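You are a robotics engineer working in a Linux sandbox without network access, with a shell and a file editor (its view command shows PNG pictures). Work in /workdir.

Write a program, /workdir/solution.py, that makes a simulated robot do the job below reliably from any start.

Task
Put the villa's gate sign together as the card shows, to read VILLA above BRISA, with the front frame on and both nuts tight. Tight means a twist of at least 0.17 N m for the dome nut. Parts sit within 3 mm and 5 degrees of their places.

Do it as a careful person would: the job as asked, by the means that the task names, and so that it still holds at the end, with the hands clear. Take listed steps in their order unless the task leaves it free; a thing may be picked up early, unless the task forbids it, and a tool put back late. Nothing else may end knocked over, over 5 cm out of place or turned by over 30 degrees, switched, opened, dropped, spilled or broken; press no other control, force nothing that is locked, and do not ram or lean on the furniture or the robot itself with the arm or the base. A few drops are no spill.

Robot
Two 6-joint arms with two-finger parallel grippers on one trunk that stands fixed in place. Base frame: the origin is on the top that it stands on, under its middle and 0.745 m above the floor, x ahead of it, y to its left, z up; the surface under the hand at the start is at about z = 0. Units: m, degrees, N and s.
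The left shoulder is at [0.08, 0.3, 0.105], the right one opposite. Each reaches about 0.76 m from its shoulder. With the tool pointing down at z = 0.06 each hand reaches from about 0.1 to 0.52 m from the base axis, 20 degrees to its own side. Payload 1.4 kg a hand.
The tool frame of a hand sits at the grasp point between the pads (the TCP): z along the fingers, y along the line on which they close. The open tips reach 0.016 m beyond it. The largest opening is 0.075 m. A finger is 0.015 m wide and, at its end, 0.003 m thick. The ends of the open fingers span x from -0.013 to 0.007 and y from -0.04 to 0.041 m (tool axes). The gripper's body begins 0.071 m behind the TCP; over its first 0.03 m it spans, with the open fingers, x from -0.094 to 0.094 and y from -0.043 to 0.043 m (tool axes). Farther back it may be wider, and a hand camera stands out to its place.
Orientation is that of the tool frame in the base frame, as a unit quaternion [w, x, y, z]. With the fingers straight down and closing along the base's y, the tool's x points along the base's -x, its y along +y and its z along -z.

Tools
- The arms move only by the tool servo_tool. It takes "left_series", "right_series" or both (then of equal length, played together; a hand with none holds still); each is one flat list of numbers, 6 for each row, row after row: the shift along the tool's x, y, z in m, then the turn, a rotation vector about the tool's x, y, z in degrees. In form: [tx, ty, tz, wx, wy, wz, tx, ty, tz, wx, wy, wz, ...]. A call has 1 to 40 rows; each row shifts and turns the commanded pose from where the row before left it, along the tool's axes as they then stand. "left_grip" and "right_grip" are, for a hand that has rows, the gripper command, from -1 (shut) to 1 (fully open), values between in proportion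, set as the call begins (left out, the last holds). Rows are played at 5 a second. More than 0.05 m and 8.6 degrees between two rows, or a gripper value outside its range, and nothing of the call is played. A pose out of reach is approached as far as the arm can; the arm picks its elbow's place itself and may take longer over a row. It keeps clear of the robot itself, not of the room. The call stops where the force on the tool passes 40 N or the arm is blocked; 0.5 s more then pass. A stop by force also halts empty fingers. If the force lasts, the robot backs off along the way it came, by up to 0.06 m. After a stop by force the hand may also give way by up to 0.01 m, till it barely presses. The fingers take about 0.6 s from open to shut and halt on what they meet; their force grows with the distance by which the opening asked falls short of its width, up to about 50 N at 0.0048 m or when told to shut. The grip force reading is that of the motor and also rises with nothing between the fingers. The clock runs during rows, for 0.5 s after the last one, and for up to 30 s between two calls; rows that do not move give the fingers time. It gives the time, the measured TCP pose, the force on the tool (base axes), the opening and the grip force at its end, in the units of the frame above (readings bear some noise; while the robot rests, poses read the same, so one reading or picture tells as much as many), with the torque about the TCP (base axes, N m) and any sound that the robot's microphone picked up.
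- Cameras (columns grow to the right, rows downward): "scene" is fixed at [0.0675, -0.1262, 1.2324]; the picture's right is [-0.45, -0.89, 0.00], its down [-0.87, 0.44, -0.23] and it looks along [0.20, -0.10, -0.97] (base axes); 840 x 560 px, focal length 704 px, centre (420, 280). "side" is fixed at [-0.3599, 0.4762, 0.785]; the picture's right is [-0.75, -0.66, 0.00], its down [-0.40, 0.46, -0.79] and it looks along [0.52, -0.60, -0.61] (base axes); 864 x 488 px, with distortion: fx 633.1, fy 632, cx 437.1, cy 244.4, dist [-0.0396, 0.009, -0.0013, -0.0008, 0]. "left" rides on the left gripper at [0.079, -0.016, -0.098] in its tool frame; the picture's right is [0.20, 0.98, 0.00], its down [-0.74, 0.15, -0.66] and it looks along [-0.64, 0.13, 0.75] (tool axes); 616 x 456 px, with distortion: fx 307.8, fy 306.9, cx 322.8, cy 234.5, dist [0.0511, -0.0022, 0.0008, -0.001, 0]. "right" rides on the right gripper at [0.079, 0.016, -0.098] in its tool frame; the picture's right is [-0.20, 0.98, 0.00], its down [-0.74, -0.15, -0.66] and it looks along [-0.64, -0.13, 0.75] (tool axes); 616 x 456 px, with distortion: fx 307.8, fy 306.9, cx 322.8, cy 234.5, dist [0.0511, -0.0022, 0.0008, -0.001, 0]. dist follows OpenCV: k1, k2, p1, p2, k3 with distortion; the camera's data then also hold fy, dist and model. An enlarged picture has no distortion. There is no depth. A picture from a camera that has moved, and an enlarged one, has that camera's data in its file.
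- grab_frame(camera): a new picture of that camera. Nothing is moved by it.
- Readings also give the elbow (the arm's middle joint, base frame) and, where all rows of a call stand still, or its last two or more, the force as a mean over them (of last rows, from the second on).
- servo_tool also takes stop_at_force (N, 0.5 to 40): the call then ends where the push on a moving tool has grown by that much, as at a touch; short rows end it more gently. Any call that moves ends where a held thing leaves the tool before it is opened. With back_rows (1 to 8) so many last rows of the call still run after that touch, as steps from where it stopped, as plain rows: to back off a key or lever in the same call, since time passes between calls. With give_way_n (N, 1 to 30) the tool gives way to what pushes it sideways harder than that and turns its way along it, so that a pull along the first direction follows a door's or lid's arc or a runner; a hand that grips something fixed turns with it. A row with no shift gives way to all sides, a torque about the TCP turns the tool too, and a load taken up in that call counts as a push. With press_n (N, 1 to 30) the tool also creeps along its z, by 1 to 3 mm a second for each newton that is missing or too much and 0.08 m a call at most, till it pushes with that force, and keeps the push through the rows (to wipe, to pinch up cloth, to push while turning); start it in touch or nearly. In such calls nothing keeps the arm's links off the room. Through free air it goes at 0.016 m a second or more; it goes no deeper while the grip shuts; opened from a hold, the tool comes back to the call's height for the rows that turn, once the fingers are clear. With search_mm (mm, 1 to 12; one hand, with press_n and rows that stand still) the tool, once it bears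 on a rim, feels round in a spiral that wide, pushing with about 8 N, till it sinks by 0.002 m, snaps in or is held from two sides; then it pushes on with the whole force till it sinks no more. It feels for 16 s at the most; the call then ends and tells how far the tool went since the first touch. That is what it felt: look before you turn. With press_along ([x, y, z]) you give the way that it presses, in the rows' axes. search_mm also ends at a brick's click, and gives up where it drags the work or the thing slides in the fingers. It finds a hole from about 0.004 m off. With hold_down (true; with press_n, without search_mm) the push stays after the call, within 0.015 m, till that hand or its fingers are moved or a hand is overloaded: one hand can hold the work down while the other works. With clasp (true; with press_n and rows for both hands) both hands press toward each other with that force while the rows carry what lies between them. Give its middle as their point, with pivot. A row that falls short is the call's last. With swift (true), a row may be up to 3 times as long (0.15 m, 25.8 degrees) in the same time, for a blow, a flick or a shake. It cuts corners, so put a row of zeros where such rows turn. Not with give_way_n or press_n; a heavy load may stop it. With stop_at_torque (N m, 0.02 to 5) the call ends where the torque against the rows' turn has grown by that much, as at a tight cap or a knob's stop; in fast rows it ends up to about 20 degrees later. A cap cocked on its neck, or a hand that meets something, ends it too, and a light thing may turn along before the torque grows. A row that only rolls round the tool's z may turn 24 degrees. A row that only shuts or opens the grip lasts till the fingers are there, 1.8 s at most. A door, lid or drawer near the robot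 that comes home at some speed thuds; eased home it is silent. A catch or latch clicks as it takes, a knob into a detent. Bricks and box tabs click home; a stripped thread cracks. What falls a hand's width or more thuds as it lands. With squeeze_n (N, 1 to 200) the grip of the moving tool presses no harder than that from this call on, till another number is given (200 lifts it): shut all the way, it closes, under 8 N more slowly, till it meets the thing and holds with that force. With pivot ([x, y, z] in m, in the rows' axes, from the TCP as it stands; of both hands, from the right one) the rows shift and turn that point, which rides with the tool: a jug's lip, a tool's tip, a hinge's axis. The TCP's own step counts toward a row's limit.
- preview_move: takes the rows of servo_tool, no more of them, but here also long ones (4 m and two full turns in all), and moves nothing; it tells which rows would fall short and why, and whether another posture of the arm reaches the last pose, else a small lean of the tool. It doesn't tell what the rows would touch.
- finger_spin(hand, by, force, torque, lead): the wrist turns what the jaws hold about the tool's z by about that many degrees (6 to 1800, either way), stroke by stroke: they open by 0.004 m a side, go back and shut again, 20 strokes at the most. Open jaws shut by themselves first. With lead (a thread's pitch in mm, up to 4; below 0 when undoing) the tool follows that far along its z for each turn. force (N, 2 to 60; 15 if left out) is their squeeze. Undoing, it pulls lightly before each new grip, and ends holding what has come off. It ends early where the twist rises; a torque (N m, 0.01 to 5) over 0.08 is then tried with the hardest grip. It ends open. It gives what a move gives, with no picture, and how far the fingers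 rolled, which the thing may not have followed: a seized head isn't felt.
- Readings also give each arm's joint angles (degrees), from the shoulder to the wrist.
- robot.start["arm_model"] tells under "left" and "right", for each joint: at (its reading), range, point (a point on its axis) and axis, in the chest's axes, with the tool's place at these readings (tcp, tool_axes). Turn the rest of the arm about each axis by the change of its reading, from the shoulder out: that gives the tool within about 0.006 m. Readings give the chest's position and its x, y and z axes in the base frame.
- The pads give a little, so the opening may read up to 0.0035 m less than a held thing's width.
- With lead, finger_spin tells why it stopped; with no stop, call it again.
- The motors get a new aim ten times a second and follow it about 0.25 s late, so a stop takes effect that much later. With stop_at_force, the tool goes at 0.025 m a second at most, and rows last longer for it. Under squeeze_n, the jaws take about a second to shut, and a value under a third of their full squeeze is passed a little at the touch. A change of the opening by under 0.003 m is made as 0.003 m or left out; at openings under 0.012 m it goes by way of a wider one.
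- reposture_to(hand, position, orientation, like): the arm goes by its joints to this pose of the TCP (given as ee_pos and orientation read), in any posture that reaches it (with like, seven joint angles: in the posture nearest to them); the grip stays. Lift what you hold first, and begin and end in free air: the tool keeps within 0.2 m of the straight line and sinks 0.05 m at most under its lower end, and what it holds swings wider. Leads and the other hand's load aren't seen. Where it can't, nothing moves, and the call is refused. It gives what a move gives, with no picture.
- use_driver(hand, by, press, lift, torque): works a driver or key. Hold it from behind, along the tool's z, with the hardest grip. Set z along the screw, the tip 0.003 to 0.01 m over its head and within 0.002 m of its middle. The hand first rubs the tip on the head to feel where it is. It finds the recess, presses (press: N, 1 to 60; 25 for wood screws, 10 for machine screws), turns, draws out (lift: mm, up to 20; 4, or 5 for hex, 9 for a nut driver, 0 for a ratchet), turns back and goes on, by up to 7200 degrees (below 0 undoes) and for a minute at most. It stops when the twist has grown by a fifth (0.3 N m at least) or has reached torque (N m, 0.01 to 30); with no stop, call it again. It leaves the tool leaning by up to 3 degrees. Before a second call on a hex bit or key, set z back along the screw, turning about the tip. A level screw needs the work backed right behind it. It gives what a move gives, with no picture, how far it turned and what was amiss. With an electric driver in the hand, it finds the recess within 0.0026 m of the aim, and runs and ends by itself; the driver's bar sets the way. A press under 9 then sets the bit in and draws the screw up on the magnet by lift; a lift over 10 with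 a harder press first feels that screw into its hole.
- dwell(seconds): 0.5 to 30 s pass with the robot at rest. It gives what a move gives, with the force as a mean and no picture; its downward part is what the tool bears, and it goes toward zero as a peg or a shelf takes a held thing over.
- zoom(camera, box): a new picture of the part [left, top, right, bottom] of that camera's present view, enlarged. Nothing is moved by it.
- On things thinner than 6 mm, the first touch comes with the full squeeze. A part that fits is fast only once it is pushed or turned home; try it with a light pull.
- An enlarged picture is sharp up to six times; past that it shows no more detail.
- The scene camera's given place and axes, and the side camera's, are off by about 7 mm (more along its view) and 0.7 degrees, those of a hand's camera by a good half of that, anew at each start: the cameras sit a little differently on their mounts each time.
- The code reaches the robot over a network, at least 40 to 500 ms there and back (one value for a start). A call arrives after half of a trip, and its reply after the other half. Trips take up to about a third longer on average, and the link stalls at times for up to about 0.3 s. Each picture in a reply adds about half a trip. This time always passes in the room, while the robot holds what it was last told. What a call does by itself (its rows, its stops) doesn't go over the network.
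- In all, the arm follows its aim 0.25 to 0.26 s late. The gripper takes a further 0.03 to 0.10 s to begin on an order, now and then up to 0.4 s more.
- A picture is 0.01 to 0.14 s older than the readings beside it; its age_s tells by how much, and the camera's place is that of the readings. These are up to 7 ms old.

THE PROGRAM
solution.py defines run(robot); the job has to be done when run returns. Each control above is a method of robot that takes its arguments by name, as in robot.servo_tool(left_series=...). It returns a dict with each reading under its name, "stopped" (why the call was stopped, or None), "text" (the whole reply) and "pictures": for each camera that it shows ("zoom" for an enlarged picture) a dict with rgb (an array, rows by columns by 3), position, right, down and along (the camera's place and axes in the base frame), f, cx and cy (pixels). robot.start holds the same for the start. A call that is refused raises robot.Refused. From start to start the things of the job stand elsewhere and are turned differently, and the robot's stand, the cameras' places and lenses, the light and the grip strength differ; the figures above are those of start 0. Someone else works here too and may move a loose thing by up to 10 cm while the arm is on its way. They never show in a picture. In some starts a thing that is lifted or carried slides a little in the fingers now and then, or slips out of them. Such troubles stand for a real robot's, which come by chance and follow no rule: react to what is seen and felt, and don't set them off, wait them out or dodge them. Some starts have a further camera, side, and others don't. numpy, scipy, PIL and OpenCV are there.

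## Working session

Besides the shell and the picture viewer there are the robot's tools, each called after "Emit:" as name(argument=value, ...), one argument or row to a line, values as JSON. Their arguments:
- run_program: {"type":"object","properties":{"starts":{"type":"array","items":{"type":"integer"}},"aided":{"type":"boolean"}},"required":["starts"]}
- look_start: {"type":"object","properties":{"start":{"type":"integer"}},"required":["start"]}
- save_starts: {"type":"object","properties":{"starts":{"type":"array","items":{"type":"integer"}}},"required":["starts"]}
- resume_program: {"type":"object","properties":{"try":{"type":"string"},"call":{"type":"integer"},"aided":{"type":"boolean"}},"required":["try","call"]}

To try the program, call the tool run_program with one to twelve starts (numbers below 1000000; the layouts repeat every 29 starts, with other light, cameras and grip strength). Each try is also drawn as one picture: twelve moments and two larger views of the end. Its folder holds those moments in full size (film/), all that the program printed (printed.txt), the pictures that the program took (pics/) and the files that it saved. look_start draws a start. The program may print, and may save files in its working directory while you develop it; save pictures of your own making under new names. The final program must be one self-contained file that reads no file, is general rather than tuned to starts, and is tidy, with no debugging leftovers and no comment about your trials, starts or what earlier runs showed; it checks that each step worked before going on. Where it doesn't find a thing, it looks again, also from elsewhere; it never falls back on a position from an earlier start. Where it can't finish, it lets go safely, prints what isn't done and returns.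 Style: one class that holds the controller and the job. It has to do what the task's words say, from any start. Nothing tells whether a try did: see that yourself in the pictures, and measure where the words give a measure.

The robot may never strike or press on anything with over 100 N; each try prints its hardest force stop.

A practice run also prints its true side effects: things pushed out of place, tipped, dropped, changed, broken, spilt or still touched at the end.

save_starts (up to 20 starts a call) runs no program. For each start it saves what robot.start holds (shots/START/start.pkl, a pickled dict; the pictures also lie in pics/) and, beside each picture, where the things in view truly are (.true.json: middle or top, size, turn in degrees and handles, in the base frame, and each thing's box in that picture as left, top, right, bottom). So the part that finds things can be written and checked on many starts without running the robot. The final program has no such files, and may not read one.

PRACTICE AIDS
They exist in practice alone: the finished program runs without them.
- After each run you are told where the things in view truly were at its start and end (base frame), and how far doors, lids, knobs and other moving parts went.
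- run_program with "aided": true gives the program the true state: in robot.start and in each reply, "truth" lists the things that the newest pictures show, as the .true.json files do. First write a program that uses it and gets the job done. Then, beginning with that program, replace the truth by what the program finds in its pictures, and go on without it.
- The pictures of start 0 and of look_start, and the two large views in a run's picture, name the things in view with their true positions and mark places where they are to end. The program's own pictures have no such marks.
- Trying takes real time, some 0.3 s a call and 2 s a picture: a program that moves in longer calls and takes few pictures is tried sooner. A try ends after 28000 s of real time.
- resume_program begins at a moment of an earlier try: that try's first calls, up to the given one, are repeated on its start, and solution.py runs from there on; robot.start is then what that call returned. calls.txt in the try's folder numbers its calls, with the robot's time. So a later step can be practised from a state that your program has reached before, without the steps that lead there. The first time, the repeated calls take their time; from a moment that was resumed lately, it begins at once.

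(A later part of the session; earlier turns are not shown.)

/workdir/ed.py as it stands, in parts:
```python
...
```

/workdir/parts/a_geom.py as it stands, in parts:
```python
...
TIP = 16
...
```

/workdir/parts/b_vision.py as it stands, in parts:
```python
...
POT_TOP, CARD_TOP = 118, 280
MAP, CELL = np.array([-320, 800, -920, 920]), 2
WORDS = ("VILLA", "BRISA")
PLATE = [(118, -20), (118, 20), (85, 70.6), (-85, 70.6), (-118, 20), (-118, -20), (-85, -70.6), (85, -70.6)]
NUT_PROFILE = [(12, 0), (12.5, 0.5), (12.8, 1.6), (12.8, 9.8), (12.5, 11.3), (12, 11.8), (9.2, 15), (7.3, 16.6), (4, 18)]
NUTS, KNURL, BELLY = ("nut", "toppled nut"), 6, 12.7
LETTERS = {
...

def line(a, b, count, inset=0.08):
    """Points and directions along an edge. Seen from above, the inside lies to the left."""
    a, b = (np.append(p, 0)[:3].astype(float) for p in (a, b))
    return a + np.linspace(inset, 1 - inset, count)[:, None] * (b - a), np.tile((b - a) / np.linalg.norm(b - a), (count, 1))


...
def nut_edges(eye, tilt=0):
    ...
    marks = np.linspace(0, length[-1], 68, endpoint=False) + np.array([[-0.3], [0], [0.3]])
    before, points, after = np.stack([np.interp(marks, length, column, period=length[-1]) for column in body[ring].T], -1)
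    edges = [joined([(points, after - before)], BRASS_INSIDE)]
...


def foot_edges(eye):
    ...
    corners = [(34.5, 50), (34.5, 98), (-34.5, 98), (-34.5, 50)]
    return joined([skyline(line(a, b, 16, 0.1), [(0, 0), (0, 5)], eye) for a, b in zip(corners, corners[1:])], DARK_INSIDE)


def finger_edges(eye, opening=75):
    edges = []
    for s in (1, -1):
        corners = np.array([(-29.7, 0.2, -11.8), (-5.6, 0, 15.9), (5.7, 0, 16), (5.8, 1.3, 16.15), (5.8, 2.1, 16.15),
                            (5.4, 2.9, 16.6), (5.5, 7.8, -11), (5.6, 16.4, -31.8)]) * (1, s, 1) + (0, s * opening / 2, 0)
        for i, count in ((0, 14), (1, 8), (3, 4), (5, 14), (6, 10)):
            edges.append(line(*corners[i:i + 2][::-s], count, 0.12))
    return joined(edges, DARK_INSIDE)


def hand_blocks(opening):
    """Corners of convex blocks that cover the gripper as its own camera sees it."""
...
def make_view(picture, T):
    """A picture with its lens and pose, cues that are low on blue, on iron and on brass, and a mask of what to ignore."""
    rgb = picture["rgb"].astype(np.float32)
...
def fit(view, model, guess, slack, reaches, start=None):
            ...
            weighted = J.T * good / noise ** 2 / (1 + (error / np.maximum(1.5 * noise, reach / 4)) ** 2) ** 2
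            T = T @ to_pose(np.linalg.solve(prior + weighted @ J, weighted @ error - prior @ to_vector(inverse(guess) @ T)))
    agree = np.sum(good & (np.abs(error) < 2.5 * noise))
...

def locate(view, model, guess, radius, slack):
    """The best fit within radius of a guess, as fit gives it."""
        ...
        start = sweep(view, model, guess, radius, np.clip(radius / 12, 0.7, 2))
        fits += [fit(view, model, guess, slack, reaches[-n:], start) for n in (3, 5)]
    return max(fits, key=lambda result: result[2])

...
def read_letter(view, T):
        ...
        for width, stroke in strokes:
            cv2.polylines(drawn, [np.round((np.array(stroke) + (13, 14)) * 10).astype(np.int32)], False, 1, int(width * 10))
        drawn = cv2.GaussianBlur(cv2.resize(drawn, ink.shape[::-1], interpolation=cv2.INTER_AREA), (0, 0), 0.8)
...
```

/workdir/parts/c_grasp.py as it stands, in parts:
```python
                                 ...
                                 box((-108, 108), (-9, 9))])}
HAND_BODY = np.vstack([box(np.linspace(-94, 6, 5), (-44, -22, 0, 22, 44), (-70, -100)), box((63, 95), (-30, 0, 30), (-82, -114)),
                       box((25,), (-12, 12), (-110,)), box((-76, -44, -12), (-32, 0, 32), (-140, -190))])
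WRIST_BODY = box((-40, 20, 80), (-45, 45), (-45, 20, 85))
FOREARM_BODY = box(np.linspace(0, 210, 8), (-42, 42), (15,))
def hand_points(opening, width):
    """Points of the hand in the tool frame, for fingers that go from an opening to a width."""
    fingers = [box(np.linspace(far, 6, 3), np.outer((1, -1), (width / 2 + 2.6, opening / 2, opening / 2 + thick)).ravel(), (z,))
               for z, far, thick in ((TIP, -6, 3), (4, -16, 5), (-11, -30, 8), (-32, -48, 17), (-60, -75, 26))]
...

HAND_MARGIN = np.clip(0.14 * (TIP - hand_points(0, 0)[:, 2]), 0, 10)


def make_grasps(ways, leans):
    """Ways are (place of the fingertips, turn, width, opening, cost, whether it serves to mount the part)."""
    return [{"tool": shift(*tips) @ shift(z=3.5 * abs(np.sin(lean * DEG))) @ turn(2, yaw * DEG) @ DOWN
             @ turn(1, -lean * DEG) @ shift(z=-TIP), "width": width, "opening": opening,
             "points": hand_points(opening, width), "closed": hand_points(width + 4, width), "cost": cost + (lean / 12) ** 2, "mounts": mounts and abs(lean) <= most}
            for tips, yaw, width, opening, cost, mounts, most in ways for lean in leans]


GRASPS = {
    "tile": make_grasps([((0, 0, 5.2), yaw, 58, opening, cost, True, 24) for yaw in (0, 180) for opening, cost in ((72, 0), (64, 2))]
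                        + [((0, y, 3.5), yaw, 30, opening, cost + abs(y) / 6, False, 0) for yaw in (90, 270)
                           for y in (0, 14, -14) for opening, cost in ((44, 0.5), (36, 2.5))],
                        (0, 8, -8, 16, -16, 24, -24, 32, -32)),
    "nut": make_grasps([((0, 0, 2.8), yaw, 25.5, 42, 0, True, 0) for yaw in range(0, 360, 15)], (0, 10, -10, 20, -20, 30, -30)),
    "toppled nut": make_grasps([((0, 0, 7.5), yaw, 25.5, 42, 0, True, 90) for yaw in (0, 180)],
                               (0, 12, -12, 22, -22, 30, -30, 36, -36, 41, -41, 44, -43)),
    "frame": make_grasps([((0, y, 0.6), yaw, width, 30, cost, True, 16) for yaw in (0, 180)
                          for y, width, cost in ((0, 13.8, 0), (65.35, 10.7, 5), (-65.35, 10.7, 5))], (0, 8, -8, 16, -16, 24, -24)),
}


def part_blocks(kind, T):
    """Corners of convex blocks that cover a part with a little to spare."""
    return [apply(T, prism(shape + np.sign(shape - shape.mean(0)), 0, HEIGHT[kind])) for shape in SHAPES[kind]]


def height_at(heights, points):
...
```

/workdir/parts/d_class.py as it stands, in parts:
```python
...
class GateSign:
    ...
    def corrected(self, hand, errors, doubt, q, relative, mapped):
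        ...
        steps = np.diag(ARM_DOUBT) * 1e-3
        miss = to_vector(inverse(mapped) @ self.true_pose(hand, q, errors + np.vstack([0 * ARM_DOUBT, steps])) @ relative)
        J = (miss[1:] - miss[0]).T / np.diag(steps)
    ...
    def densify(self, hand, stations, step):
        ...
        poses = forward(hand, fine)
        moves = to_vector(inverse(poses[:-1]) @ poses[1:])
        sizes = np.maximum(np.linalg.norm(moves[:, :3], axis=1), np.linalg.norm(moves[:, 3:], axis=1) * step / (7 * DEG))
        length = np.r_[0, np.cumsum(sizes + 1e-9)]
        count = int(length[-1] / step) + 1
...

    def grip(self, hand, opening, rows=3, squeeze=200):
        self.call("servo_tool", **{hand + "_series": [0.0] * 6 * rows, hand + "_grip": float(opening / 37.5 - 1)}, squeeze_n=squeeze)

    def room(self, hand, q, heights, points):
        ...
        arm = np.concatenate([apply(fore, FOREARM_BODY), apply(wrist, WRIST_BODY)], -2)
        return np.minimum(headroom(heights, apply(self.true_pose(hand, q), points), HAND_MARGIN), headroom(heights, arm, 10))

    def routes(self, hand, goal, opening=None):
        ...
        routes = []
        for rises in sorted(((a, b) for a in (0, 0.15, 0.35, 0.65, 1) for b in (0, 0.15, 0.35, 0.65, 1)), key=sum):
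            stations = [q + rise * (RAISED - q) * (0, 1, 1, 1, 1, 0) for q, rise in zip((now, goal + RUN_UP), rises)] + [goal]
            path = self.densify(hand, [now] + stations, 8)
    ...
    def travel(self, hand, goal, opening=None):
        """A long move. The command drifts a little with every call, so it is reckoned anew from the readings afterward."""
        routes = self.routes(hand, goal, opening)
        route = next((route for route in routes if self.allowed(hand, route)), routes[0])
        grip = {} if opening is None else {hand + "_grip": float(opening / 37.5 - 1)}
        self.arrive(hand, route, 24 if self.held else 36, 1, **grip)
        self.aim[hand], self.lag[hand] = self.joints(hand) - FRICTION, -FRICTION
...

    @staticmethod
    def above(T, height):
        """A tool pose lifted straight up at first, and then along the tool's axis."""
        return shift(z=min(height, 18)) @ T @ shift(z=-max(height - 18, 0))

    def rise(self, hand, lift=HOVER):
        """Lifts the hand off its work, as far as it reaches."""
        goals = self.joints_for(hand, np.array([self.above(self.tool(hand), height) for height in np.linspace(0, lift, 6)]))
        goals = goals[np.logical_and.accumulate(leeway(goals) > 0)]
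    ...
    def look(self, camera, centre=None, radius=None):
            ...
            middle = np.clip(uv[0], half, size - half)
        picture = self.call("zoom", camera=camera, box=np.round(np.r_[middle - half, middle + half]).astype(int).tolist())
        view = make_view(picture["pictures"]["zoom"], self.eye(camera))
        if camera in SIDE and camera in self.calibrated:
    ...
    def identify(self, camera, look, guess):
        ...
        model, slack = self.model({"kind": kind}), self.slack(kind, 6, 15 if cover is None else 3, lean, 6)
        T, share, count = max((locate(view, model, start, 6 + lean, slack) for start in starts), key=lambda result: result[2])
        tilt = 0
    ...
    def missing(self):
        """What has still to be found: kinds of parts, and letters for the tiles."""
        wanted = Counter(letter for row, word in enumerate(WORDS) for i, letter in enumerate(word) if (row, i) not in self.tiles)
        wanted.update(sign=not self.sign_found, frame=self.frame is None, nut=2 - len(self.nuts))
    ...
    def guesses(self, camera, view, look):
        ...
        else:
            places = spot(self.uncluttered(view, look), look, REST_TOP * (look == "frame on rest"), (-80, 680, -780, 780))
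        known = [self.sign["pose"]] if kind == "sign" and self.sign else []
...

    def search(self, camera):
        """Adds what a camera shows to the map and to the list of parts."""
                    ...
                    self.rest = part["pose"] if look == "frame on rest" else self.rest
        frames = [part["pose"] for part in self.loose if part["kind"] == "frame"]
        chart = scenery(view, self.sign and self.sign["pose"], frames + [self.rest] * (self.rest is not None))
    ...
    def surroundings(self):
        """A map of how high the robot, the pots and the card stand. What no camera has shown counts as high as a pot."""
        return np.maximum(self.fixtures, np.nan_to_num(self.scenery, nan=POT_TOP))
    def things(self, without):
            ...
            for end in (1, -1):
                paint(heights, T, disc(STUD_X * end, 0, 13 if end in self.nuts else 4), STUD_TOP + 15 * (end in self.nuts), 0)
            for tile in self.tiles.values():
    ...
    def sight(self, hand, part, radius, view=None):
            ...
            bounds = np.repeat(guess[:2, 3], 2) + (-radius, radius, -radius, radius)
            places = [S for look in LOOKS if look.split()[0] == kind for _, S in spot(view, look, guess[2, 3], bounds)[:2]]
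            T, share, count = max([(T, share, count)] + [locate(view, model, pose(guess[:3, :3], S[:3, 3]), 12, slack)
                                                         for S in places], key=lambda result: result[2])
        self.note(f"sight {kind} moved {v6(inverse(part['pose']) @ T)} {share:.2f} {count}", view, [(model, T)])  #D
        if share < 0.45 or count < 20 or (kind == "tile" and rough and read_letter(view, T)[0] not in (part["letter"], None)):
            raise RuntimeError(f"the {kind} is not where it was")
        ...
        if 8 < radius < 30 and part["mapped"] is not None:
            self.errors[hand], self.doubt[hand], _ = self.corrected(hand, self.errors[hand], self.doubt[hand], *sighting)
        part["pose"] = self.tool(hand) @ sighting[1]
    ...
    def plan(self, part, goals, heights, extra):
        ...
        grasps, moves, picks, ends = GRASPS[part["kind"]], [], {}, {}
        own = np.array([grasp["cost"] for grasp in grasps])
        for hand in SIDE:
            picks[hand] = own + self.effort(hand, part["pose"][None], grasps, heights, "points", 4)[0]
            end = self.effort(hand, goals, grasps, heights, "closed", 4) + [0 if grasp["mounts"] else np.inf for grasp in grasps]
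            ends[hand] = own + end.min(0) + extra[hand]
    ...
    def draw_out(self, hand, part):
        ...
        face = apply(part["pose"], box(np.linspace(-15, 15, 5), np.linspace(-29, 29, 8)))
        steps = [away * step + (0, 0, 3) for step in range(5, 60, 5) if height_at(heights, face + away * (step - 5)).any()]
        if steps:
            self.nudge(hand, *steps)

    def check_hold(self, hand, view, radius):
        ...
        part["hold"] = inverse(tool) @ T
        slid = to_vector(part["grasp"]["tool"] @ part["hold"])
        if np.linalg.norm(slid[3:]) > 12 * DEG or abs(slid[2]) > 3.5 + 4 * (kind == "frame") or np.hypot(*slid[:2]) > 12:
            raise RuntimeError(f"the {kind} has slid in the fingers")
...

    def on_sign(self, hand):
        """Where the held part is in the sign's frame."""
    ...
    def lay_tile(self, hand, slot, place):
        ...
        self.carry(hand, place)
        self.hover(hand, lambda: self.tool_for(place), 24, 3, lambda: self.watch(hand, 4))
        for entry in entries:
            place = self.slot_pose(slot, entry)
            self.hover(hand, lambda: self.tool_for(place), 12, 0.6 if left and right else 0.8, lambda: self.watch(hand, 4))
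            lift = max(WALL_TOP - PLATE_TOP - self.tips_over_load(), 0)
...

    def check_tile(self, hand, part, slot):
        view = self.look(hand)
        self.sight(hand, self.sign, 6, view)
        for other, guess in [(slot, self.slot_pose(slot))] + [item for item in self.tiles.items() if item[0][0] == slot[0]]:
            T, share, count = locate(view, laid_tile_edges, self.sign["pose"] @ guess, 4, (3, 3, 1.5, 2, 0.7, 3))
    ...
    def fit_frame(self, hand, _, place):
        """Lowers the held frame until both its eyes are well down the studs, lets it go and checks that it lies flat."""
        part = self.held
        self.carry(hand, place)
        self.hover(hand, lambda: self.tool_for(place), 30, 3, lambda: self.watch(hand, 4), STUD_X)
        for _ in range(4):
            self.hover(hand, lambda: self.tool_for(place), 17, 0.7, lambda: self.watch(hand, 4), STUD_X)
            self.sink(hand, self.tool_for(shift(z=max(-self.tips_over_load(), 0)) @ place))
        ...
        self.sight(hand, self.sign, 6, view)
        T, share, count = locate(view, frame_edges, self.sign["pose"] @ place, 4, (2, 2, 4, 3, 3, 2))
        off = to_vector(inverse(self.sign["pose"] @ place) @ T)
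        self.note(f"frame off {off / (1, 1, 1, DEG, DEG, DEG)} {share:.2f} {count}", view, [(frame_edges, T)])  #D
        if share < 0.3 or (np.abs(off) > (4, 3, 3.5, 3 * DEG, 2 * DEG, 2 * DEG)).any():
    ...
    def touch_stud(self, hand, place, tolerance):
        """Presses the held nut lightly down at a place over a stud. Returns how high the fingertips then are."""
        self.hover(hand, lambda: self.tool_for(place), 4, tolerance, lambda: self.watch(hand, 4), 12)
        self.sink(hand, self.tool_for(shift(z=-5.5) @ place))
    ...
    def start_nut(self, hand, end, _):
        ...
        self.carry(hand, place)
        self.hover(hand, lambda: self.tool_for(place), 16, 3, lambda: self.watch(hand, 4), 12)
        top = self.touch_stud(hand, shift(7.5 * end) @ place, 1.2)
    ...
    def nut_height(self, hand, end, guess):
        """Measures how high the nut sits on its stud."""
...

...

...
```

```bash
cd /workdir; cat > /tmp/e.py <<'E'
from ed import *
sub(B,'''NUT_PROFILE = [(12, 0), (12.5, 0.5), (12.8, 1.6), (12.8, 9.8), (12.5, 11.3), (12, 11.8), (9.2, 15), (7.3, 16.6), (4, 18)]''',
'''NUT_PROFILE = [(12, 0), (12.5, 0.5), (12.8, 1.6), (12.8, 9.8), (12.5, 11.3), (12, 11.8), (9.2, 15), (7.3, 16.6),
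               (4, 18)]''')
sub(B,'''    return a + np.linspace(inset, 1 - inset, count)[:, None] * (b - a), np.tile((b - a) / np.linalg.norm(b - a), (count, 1))''',
'''    points = a + np.linspace(inset, 1 - inset, count)[:, None] * (b - a)
    return points, np.tile((b - a) / np.linalg.norm(b - a), (count, 1))''')
sub(B,'''    before, points, after = np.stack([np.interp(marks, length, column, period=length[-1]) for column in body[ring].T], -1)''',
'''    before, points, after = np.stack([np.interp(marks, length, axis, period=length[-1]) for axis in body[ring].T], -1)''')
sub(B,'''    return joined([skyline(line(a, b, 16, 0.1), [(0, 0), (0, 5)], eye) for a, b in zip(corners, corners[1:])], DARK_INSIDE)''',
'''    edges = [skyline(line(a, b, 16, 0.1), [(0, 0), (0, 5)], eye) for a, b in zip(corners, corners[1:])]
    return joined(edges, DARK_INSIDE)''')
between(B,'def finger_edges','def hand_blocks','''def finger_edges(eye, opening=75):
    shape, edges = np.array([(-29.7, 0.2, -11.8), (-5.6, 0, 15.9), (5.7, 0, 16), (5.8, 1.3, 16.15), (5.8, 2.1, 16.15),
                             (5.4, 2.9, 16.6), (5.5, 7.8, -11), (5.6, 16.4, -31.8)]), []
    for s in (1, -1):
        corners = shape * (1, s, 1) + (0, s * opening / 2, 0)
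        for i, count in ((0, 14), (1, 8), (3, 4), (5, 14), (6, 10)):
            edges.append(line(*corners[i:i + 2][::-s], count, 0.12))
    return joined(edges, DARK_INSIDE)


''')
sub(B,'''"""A picture with its lens and pose, cues that are low on blue, on iron and on brass, and a mask of what to ignore."""''',
'''"""A picture with its lens and pose, cues that are low on blue, iron and brass, and a mask of what to ignore."""''')
sub(B,'''            T = T @ to_pose(np.linalg.solve(prior + weighted @ J, weighted @ error - prior @ to_vector(inverse(guess) @ T)))''',
'''            pull = weighted @ error - prior @ to_vector(inverse(guess) @ T)
            T = T @ to_pose(np.linalg.solve(prior + weighted @ J, pull))''')
sub(B,'''            cv2.polylines(drawn, [np.round((np.array(stroke) + (13, 14)) * 10).astype(np.int32)], False, 1, int(width * 10))''',
'''            corners = np.round((np.array(stroke) + (13, 14)) * 10).astype(np.int32)
            cv2.polylines(drawn, [corners], False, 1, int(width * 10))''')
sub(B,'''def locate(view, model, guess, radius, slack):''','''def best_fit(fits):
    return max(fits, key=lambda result: result[2])


def locate(view, model, guess, radius, slack):''')
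sub(B,'''for n in (3, 5)]
    return max(fits, key=lambda result: result[2])''','''for n in (3, 5)]
    return best_fit(fits)''')
sub(B,'''def line(a, b, count, inset=0.08):''','''# A model of a part is a function of the eye's place. It gives points on edges, their directions and their colour cue.

def line(a, b, count, inset=0.08):''')

between(C,'HAND_BODY = ','WRIST_BODY =','''HAND_BODY = np.vstack([box(np.linspace(-94, 6, 5), (-44, -22, 0, 22, 44), (-70, -100)), box((25,), (-12, 12), (-110,)),
                       box((63, 95), (-30, 0, 30), (-82, -114)), box((-76, -44, -12), (-32, 0, 32), (-140, -190))])
''')
between(C,'    fingers = [box(np.linspace(far','HAND_MARGIN =','''    levels = (TIP, -6, 3), (4, -16, 5), (-11, -30, 8), (-32, -48, 17), (-60, -75, 26)
    fingers = [box(np.linspace(far, 6, 3), s * np.array([width / 2 + 2.6, opening / 2, opening / 2 + thick]), (z,))
               for z, far, thick in levels for s in (1, -1)]
    return np.vstack(fingers + [HAND_BODY])


''')
between(C,'def make_grasps','def part_blocks','''def make_grasps(ways, leans):
    """Ways are (place of the fingertips, turn, width, opening, cost, the most lean with which the part can be mounted)."""
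    return [{"tool": shift(*tips) @ shift(z=3.5 * abs(np.sin(lean * DEG))) @ turn(2, yaw * DEG) @ DOWN
             @ turn(1, -lean * DEG) @ shift(z=-TIP),
             "width": width, "opening": opening, "cost": cost + (lean / 12) ** 2, "mounts": abs(lean) <= most,
             "points": hand_points(opening, width), "closed": hand_points(width + 4, width)}
            for tips, yaw, width, opening, cost, most in ways for lean in leans]


GRASPS = {
    "tile": make_grasps([((0, 0, 5.2), yaw, 58, opening, cost, 24)
                         for yaw in (0, 180) for opening, cost in ((72, 0), (64, 2))]
                        + [((0, y, 3.5), yaw, 30, opening, cost + abs(y) / 6, -1)
                           for yaw in (90, 270) for y in (0, 14, -14) for opening, cost in ((44, 0.5), (36, 2.5))],
                        (0, 8, -8, 16, -16, 24, -24, 32, -32)),
    "nut": make_grasps([((0, 0, 2.8), yaw, 25.5, 42, 0, 0) for yaw in range(0, 360, 15)],
                       (0, 10, -10, 20, -20, 30, -30)),
    "toppled nut": make_grasps([((0, 0, 7.5), yaw, 25.5, 42, 0, 90) for yaw in (0, 180)],
                               (0, 12, -12, 22, -22, 30, -30, 36, -36, 41, -41, 44, -43)),
    "frame": make_grasps([((0, y, 0.6), yaw, width, 30, cost, 16) for yaw in (0, 180)
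                          for y, width, cost in ((0, 13.8, 0), (65.35, 10.7, 5), (-65.35, 10.7, 5))],
                         (0, 8, -8, 16, -16, 24, -24)),
}


''')
sub(C,'"""Ways are (place of the fingertips, turn, width, opening, cost, the most lean with which the part can be mounted)."""',
'"""Ways are (place of the fingertips, turn, width, opening, cost, most lean at which the part can be mounted)."""')

sub(D,'''        miss = to_vector(inverse(mapped) @ self.true_pose(hand, q, errors + np.vstack([0 * ARM_DOUBT, steps])) @ relative)''',
'''        tools = self.true_pose(hand, q, errors + np.vstack([0 * ARM_DOUBT, steps]))
        miss = to_vector(inverse(mapped) @ tools @ relative)''')
sub(D,'''        moves = to_vector(inverse(poses[:-1]) @ poses[1:])
        sizes = np.maximum(np.linalg.norm(moves[:, :3], axis=1), np.linalg.norm(moves[:, 3:], axis=1) * step / (7 * DEG))
        length = np.r_[0, np.cumsum(sizes + 1e-9)]''',
'''        shifts, turns = np.linalg.norm(to_vector(inverse(poses[:-1]) @ poses[1:]).reshape(-1, 2, 3), axis=2).T
        length = np.r_[0, np.cumsum(np.maximum(shifts, turns * step / (7 * DEG)) + 1e-9)]''')
sub(D,'''        self.call("servo_tool", **{hand + "_series": [0.0] * 6 * rows, hand + "_grip": float(opening / 37.5 - 1)}, squeeze_n=squeeze)''',
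'''        self.call("servo_tool", **{hand + "_series": [0.0] * 6 * rows}, **self.jaws(hand, opening), squeeze_n=squeeze)''')
sub(D,'''    def grip(self, hand, opening''','''    @staticmethod
    def jaws(hand, opening):
        return {} if opening is None else {hand + "_grip": float(opening / 37.5 - 1)}

    def grip(self, hand, opening''')
sub(D,'''        grip = {} if opening is None else {hand + "_grip": float(opening / 37.5 - 1)}
        self.arrive(hand, route, 24 if self.held else 36, 1, **grip)''','''        self.arrive(hand, route, 24 if self.held else 36, 1, **self.jaws(hand, opening))''')
sub(D,'''        return np.minimum(headroom(heights, apply(self.true_pose(hand, q), points), HAND_MARGIN), headroom(heights, arm, 10))''',
'''        gripper = apply(self.true_pose(hand, q), points)
        return np.minimum(headroom(heights, gripper, HAND_MARGIN), headroom(heights, arm, 10))''')
sub(D,'''        for rises in sorted(((a, b) for a in (0, 0.15, 0.35, 0.65, 1) for b in (0, 0.15, 0.35, 0.65, 1)), key=sum):
            stations = [q + rise * (RAISED - q) * (0, 1, 1, 1, 1, 0) for q, rise in zip((now, goal + RUN_UP), rises)] + [goal]''',
'''        for rises in sorted(product((0, 0.15, 0.35, 0.65, 1), repeat=2), key=sum):
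            stations = [q + rise * (RAISED - q) * (0, 1, 1, 1, 1, 0) for q, rise in zip((now, goal + RUN_UP), rises)]
            stations.append(goal)''')
sub(D,'"""A long move. The command drifts a little with every call, so it is reckoned anew from the readings afterward."""',
'"""A long move. The command drifts a little with every call, so it is then reckoned anew from the readings."""')
sub(D,'''        goals = self.joints_for(hand, np.array([self.above(self.tool(hand), height) for height in np.linspace(0, lift, 6)]))''',
'''        goals = self.joints_for(hand, np.array([self.above(self.tool(hand), z) for z in np.linspace(0, lift, 6)]))''')
sub(D,'''        picture = self.call("zoom", camera=camera, box=np.round(np.r_[middle - half, middle + half]).astype(int).tolist())
        view = make_view(picture["pictures"]["zoom"], self.eye(camera))''',
'''        window = np.round(np.r_[middle - half, middle + half]).astype(int).tolist()
        view = make_view(self.call("zoom", camera=camera, box=window)["pictures"]["zoom"], self.eye(camera))''')
sub(D,'''        T, share, count = max((locate(view, model, start, 6 + lean, slack) for start in starts), key=lambda result: result[2])''',
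'''        T, share, count = best_fit(locate(view, model, start, 6 + lean, slack) for start in starts)''')
sub(D,'''        wanted = Counter(letter for row, word in enumerate(WORDS) for i, letter in enumerate(word) if (row, i) not in self.tiles)''',
'''        wanted = Counter(WORDS[row][i] for row, i in product(range(2), range(5)) if (row, i) not in self.tiles)''')
sub(D,'''            places = spot(self.uncluttered(view, look), look, REST_TOP * (look == "frame on rest"), (-80, 680, -780, 780))''',
'''            places = spot(self.uncluttered(view, look), look, REST_TOP * (look == "frame on rest"), TABLE)''')
sub(B,'MAP, CELL = np.array([-320, 800, -920, 920]), 2','TABLE, MAP, CELL = (-80, 680, -780, 780), np.array([-320, 800, -920, 920]), 2')
between(D,'    def search(self, camera):','        frames = [part["pose"] for part in self.loose if part["kind"] == "frame"]','''    def wants(self, kind):
        return any(key == kind or (kind == "tile" and key in LETTERS) for key in self.missing())

    def taken(self, look):
        """Places where a part of this look is already known to be, or cannot be."""
        kind = look.split()[0]
        mounted = {"tile": list(self.tiles.values()), "nut": [shift(STUD_X * end) for end in self.nuts]}.get(kind, [])
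        mounted += [np.eye(4)] * (look == "frame on rest")
        return ([part["pose"] for part in self.loose if part["kind"].endswith(kind)]
                + [self.sign["pose"] @ T for T in mounted])

    def search(self, camera):
        """Adds what a camera shows to the map and to the list of parts."""
        view = self.look(camera)
        for look in LOOKS:
            kind = look.split()[0]
            for guess in self.guesses(camera, view, look) if self.wants(kind) and (self.sign or kind == "sign") else []:
                taken = self.taken(look)
                if not self.wants(kind) or any(gap(guess, T) < (45 if camera in SIDE else 9) for T in taken):
                    continue
                part = self.identify(camera, look, guess)
                if not part or any(gap(part["pose"], T) <= 9 for T in taken):
                    continue
                if kind == "sign":
                    self.sign, self.sign_found = {**part, "mapped": part["pose"]}, True
                elif (part["letter"] or kind) in self.missing():
                    self.loose.append(part)
                    self.ground.append(part["pose"][:2, 3])
                    self.rest = part["pose"] if look == "frame on rest" else self.rest
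''')
sub(D,'"""A map of how high the robot, the pots and the card stand. What no camera has shown counts as high as a pot."""',
'"""A map of how high the robot, the pots and the card stand. What no camera has shown counts as a pot."""')
sub(D,'''                paint(heights, T, disc(STUD_X * end, 0, 13 if end in self.nuts else 4), STUD_TOP + 15 * (end in self.nuts), 0)''',
'''                radius, top = (13, STUD_TOP + 15) if end in self.nuts else (4, STUD_TOP)
                paint(heights, T, disc(STUD_X * end, 0, radius), top, 0)''')
sub(D,'''            places = [S for look in LOOKS if look.split()[0] == kind for _, S in spot(view, look, guess[2, 3], bounds)[:2]]
            T, share, count = max([(T, share, count)] + [locate(view, model, pose(guess[:3, :3], S[:3, 3]), 12, slack)
                                                         for S in places], key=lambda result: result[2])''',
'''            places = [pose(guess[:3, :3], S[:3, 3]) for look in LOOKS if look.startswith(kind)
                      for _, S in spot(view, look, guess[2, 3], bounds)[:2]]
            T, share, count = best_fit([(T, share, count)] + [locate(view, model, S, 12, slack) for S in places])''')
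sub(D,'''        if share < 0.45 or count < 20 or (kind == "tile" and rough and read_letter(view, T)[0] not in (part["letter"], None)):''',
'''        letter = read_letter(view, T)[0] if kind == "tile" and rough else None
        if share < 0.45 or count < 20 or letter not in (part["letter"], None):''')
sub(D,'''            self.errors[hand], self.doubt[hand], _ = self.corrected(hand, self.errors[hand], self.doubt[hand], *sighting)''',
'''            errors, doubt, _ = self.corrected(hand, self.errors[hand], self.doubt[hand], *sighting)
            self.errors[hand], self.doubt[hand] = errors, doubt''')
sub(D,'''        own = np.array([grasp["cost"] for grasp in grasps])
''','''        own = np.array([grasp["cost"] for grasp in grasps])
        barred = [0 if grasp["mounts"] else np.inf for grasp in grasps]
''')
sub(D,'''"closed", 4) + [0 if grasp["mounts"] else np.inf for grasp in grasps]''','''"closed", 4) + barred''')
sub(D,'''        steps = [away * step + (0, 0, 3) for step in range(5, 60, 5) if height_at(heights, face + away * (step - 5)).any()]
        if steps:
            self.nudge(hand, *steps)''','''        steps = [step for step in range(5, 60, 5) if height_at(heights, face + away * (step - 5)).any()]
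        if steps:
            self.nudge(hand, *[away * step + (0, 0, 3) for step in steps])''')
sub(D,'''            T, share, count = max([(T, share, count)] + [
                locate(view, model, tool @ shift(z=12) @ turn(1, angle * DEG) @ shift(z=-12) @ part["hold"], 10, (5,) * 6)
                for angle in (0, 8, -8, 16, -16, 28, -28)], key=lambda result: result[2])''',
'''            swings = shift(z=12) @ turn(1, np.array([0, 8, -8, 16, -16, 28, -28]) * DEG) @ shift(z=-12)
            fits = [locate(view, model, tool @ swing @ part["hold"], 10, (5,) * 6) for swing in swings]
            T, share, count = best_fit([(T, share, count)] + fits)''')
sub(D,'''        slid = to_vector(part["grasp"]["tool"] @ part["hold"])
        if np.linalg.norm(slid[3:]) > 12 * DEG or abs(slid[2]) > 3.5 + 4 * (kind == "frame") or np.hypot(*slid[:2]) > 12:''',
'''        x, y, z, *angles = to_vector(part["grasp"]["tool"] @ part["hold"])
        if np.linalg.norm(angles) > 12 * DEG or abs(z) > 3.5 + 4 * (kind == "frame") or np.hypot(x, y) > 12:''')
sub(D,'''            self.hover(hand, lambda: self.tool_for(place), 12, 0.6 if left and right else 0.8, lambda: self.watch(hand, 4))''',
'''            self.hold_over(hand, place, 12, 0.6 if left and right else 0.8)''')
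sub(D,'self.hover(hand, lambda: self.tool_for(place), 24, 3, lambda: self.watch(hand, 4))','self.hold_over(hand, place, 24, 3)')
sub(D,'self.hover(hand, lambda: self.tool_for(place), 30, 3, lambda: self.watch(hand, 4), STUD_X)','self.hold_over(hand, place, 30, 3, STUD_X)')
sub(D,'self.hover(hand, lambda: self.tool_for(place), 17, 0.7, lambda: self.watch(hand, 4), STUD_X)','self.hold_over(hand, place, 17, 0.7, STUD_X)')
sub(D,'self.hover(hand, lambda: self.tool_for(place), 4, tolerance, lambda: self.watch(hand, 4), 12)','self.hold_over(hand, place, 4, tolerance, 12)')
sub(D,'self.hover(hand, lambda: self.tool_for(place), 16, 3, lambda: self.watch(hand, 4), 12)','self.hold_over(hand, place, 16, 3, 12)')
sub(D,'''    def on_sign(self, hand):''','''    def hold_over(self, hand, place, height, tolerance, lever=30):
        """Brings the held part to rest at a height over a place on the sign, with both in view."""
        self.hover(hand, lambda: self.tool_for(place), height, tolerance, lambda: self.watch(hand, 4), lever)

    def on_sign(self, hand):''')
sub(D,'''        for other, guess in [(slot, self.slot_pose(slot))] + [item for item in self.tiles.items() if item[0][0] == slot[0]]:''',
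'''        neighbours = [(other, T) for other, T in self.tiles.items() if other[0] == slot[0]]
        for other, guess in [(slot, self.slot_pose(slot))] + neighbours:''')
sub(D,'''    def check_tile(self, hand, part, slot):
''','''    def check_tile(self, hand, part, slot):
        """Measures how the new tile and the others of its row lie."""
''')
sub(D,'"""Lowers the held frame until both its eyes are well down the studs, lets it go and checks that it lies flat."""',
'"""Lowers the held frame until both its eyes are well down the studs, lets go and checks that it lies flat."""')
sub(D,'''        T, share, count = locate(view, frame_edges, self.sign["pose"] @ place, 4, (2, 2, 4, 3, 3, 2))''',
'''        T, share, _ = locate(view, frame_edges, self.sign["pose"] @ place, 4, (2, 2, 4, 3, 3, 2))''')
sub(D,'{off / (1, 1, 1, DEG, DEG, DEG)} {share:.2f} {count}", view, [(frame_edges, T)])','{off / (1, 1, 1, DEG, DEG, DEG)} {share:.2f}", view, [(frame_edges, T)])')
sub(D,'''        view = self.look(hand, apply(self.sign["pose"], [(STUD_X * end, 0, guess + 9)])[0], 26)
        T, share, count = locate(view, nut_edges, self.sign["pose"] @ shift(STUD_X * end, 0, guess), 4, (0.4, 0.4, 3, 0.01, 0.01, 0.01))''',
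'''        T = self.sign["pose"] @ shift(STUD_X * end, 0, guess)
        view = self.look(hand, apply(T, [(0, 0, FACE["nut"])])[0], 26)
        T, share, _ = locate(view, nut_edges, T, 4, (0.4, 0.4, 3, 0.01, 0.01, 0.01))''')
sub(D,'{z:.2f} {share:.2f} {count} sign','{z:.2f} {share:.2f} sign')
sub(D,'"""What may be mounted next: (part, its places on the sign, the step, the step\'s argument, extra cost by hand)."""',
'"""What may be mounted next: (part, places on the sign, the step, the step\'s argument, extra cost by hand)."""')
sub(D,'''                tipped = self.stages(part, self.heights([part]))[::7] @ shift(z=BELLY) @ turn(1, -angle) @ shift(z=-BELLY)
                return [(part, inverse(self.sign["pose"]) @ tipped, None, None, dict.fromkeys(SIDE, 0))]''',
'''                tipped = shift(z=BELLY) @ turn(1, -angle) @ shift(z=-BELLY)
                places = inverse(self.sign["pose"]) @ self.stages(part, self.heights([part]))[::7] @ tipped
                return [(part, places, None, None, dict.fromkeys(SIDE, 0))]''')
sub(D,'''            detours.append((min(cost.min() for cost in picks.values()), (part, goals, heights, picks, ends), finish, where))''',
'''            least = min(cost.min() for cost in picks.values())
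            detours.append((least, (part, goals, heights, picks, ends), finish, where))''')
sub(D,'''            raise RuntimeError("not found: " + ", ".join(self.missing()) if self.missing() else "no part is within reach")''',
'''            missing = ", ".join(self.missing())
            raise RuntimeError(f"not found: {missing}" if missing else "no part is within reach")''')
sub(D,'''        (cost, hand, grasp, target, final), part, finish, where = self.next_move()
''','''        move, part, finish, where = self.next_move()
        hand, grasp, target, final = move[1:]
''')
sub(D,'cost {cost:.1f} grasp','cost {move[0]:.1f} grasp')
sub(D,'''        print("Not done: " + ", ".join(self.undone()) if self.undone() else "The sign is together and both nuts are tight.")''',
'''        undone = ", ".join(self.undone())
        print(f"Not done: {undone}" if undone else "The sign is together and both nuts are tight.")''')
sub(D,'''    def advance(self):
''','''    def advance(self):
        """Makes the next move. A grasp or a place that has failed counts as costlier from then on."""
''')
E
export PYTHONPATH=.:$PYTHONPATH; python3 /tmp/e.py && python3 build.py; for f in parts/a_geom.py parts/b_vision.py parts/c_grasp.py parts/d_class.py; do awk -v f=$f 'length($0)>120 && $0 !~ /#D$/ {print substr(f,7,1) NR": "$0}' $f; done; python3 -c "
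import solution as s; print({k:(len(v),sum(g['mounts'] for g in v)) for k,v in s.GRASPS.items()}, s.HAND_MARGIN.shape)"; cat keep/v6/*.py > /tmp/old_solution.py; cd /tmp; python3 -c "
import old_solution as s; print({k:(len(v),sum(g['mounts'] for g in v)) for k,v in s.GRASPS.items()}, s.HAND_MARGIN.shape)"
```

```text
1832 lines
{'tile': (144, 28), 'nut': (168, 24), 'toppled nut': (26, 26), 'frame': (42, 30)} (172,)
{'tile': (144, 28), 'nut': (168, 24), 'toppled nut': (26, 26), 'frame': (42, 30)} (172,)
```

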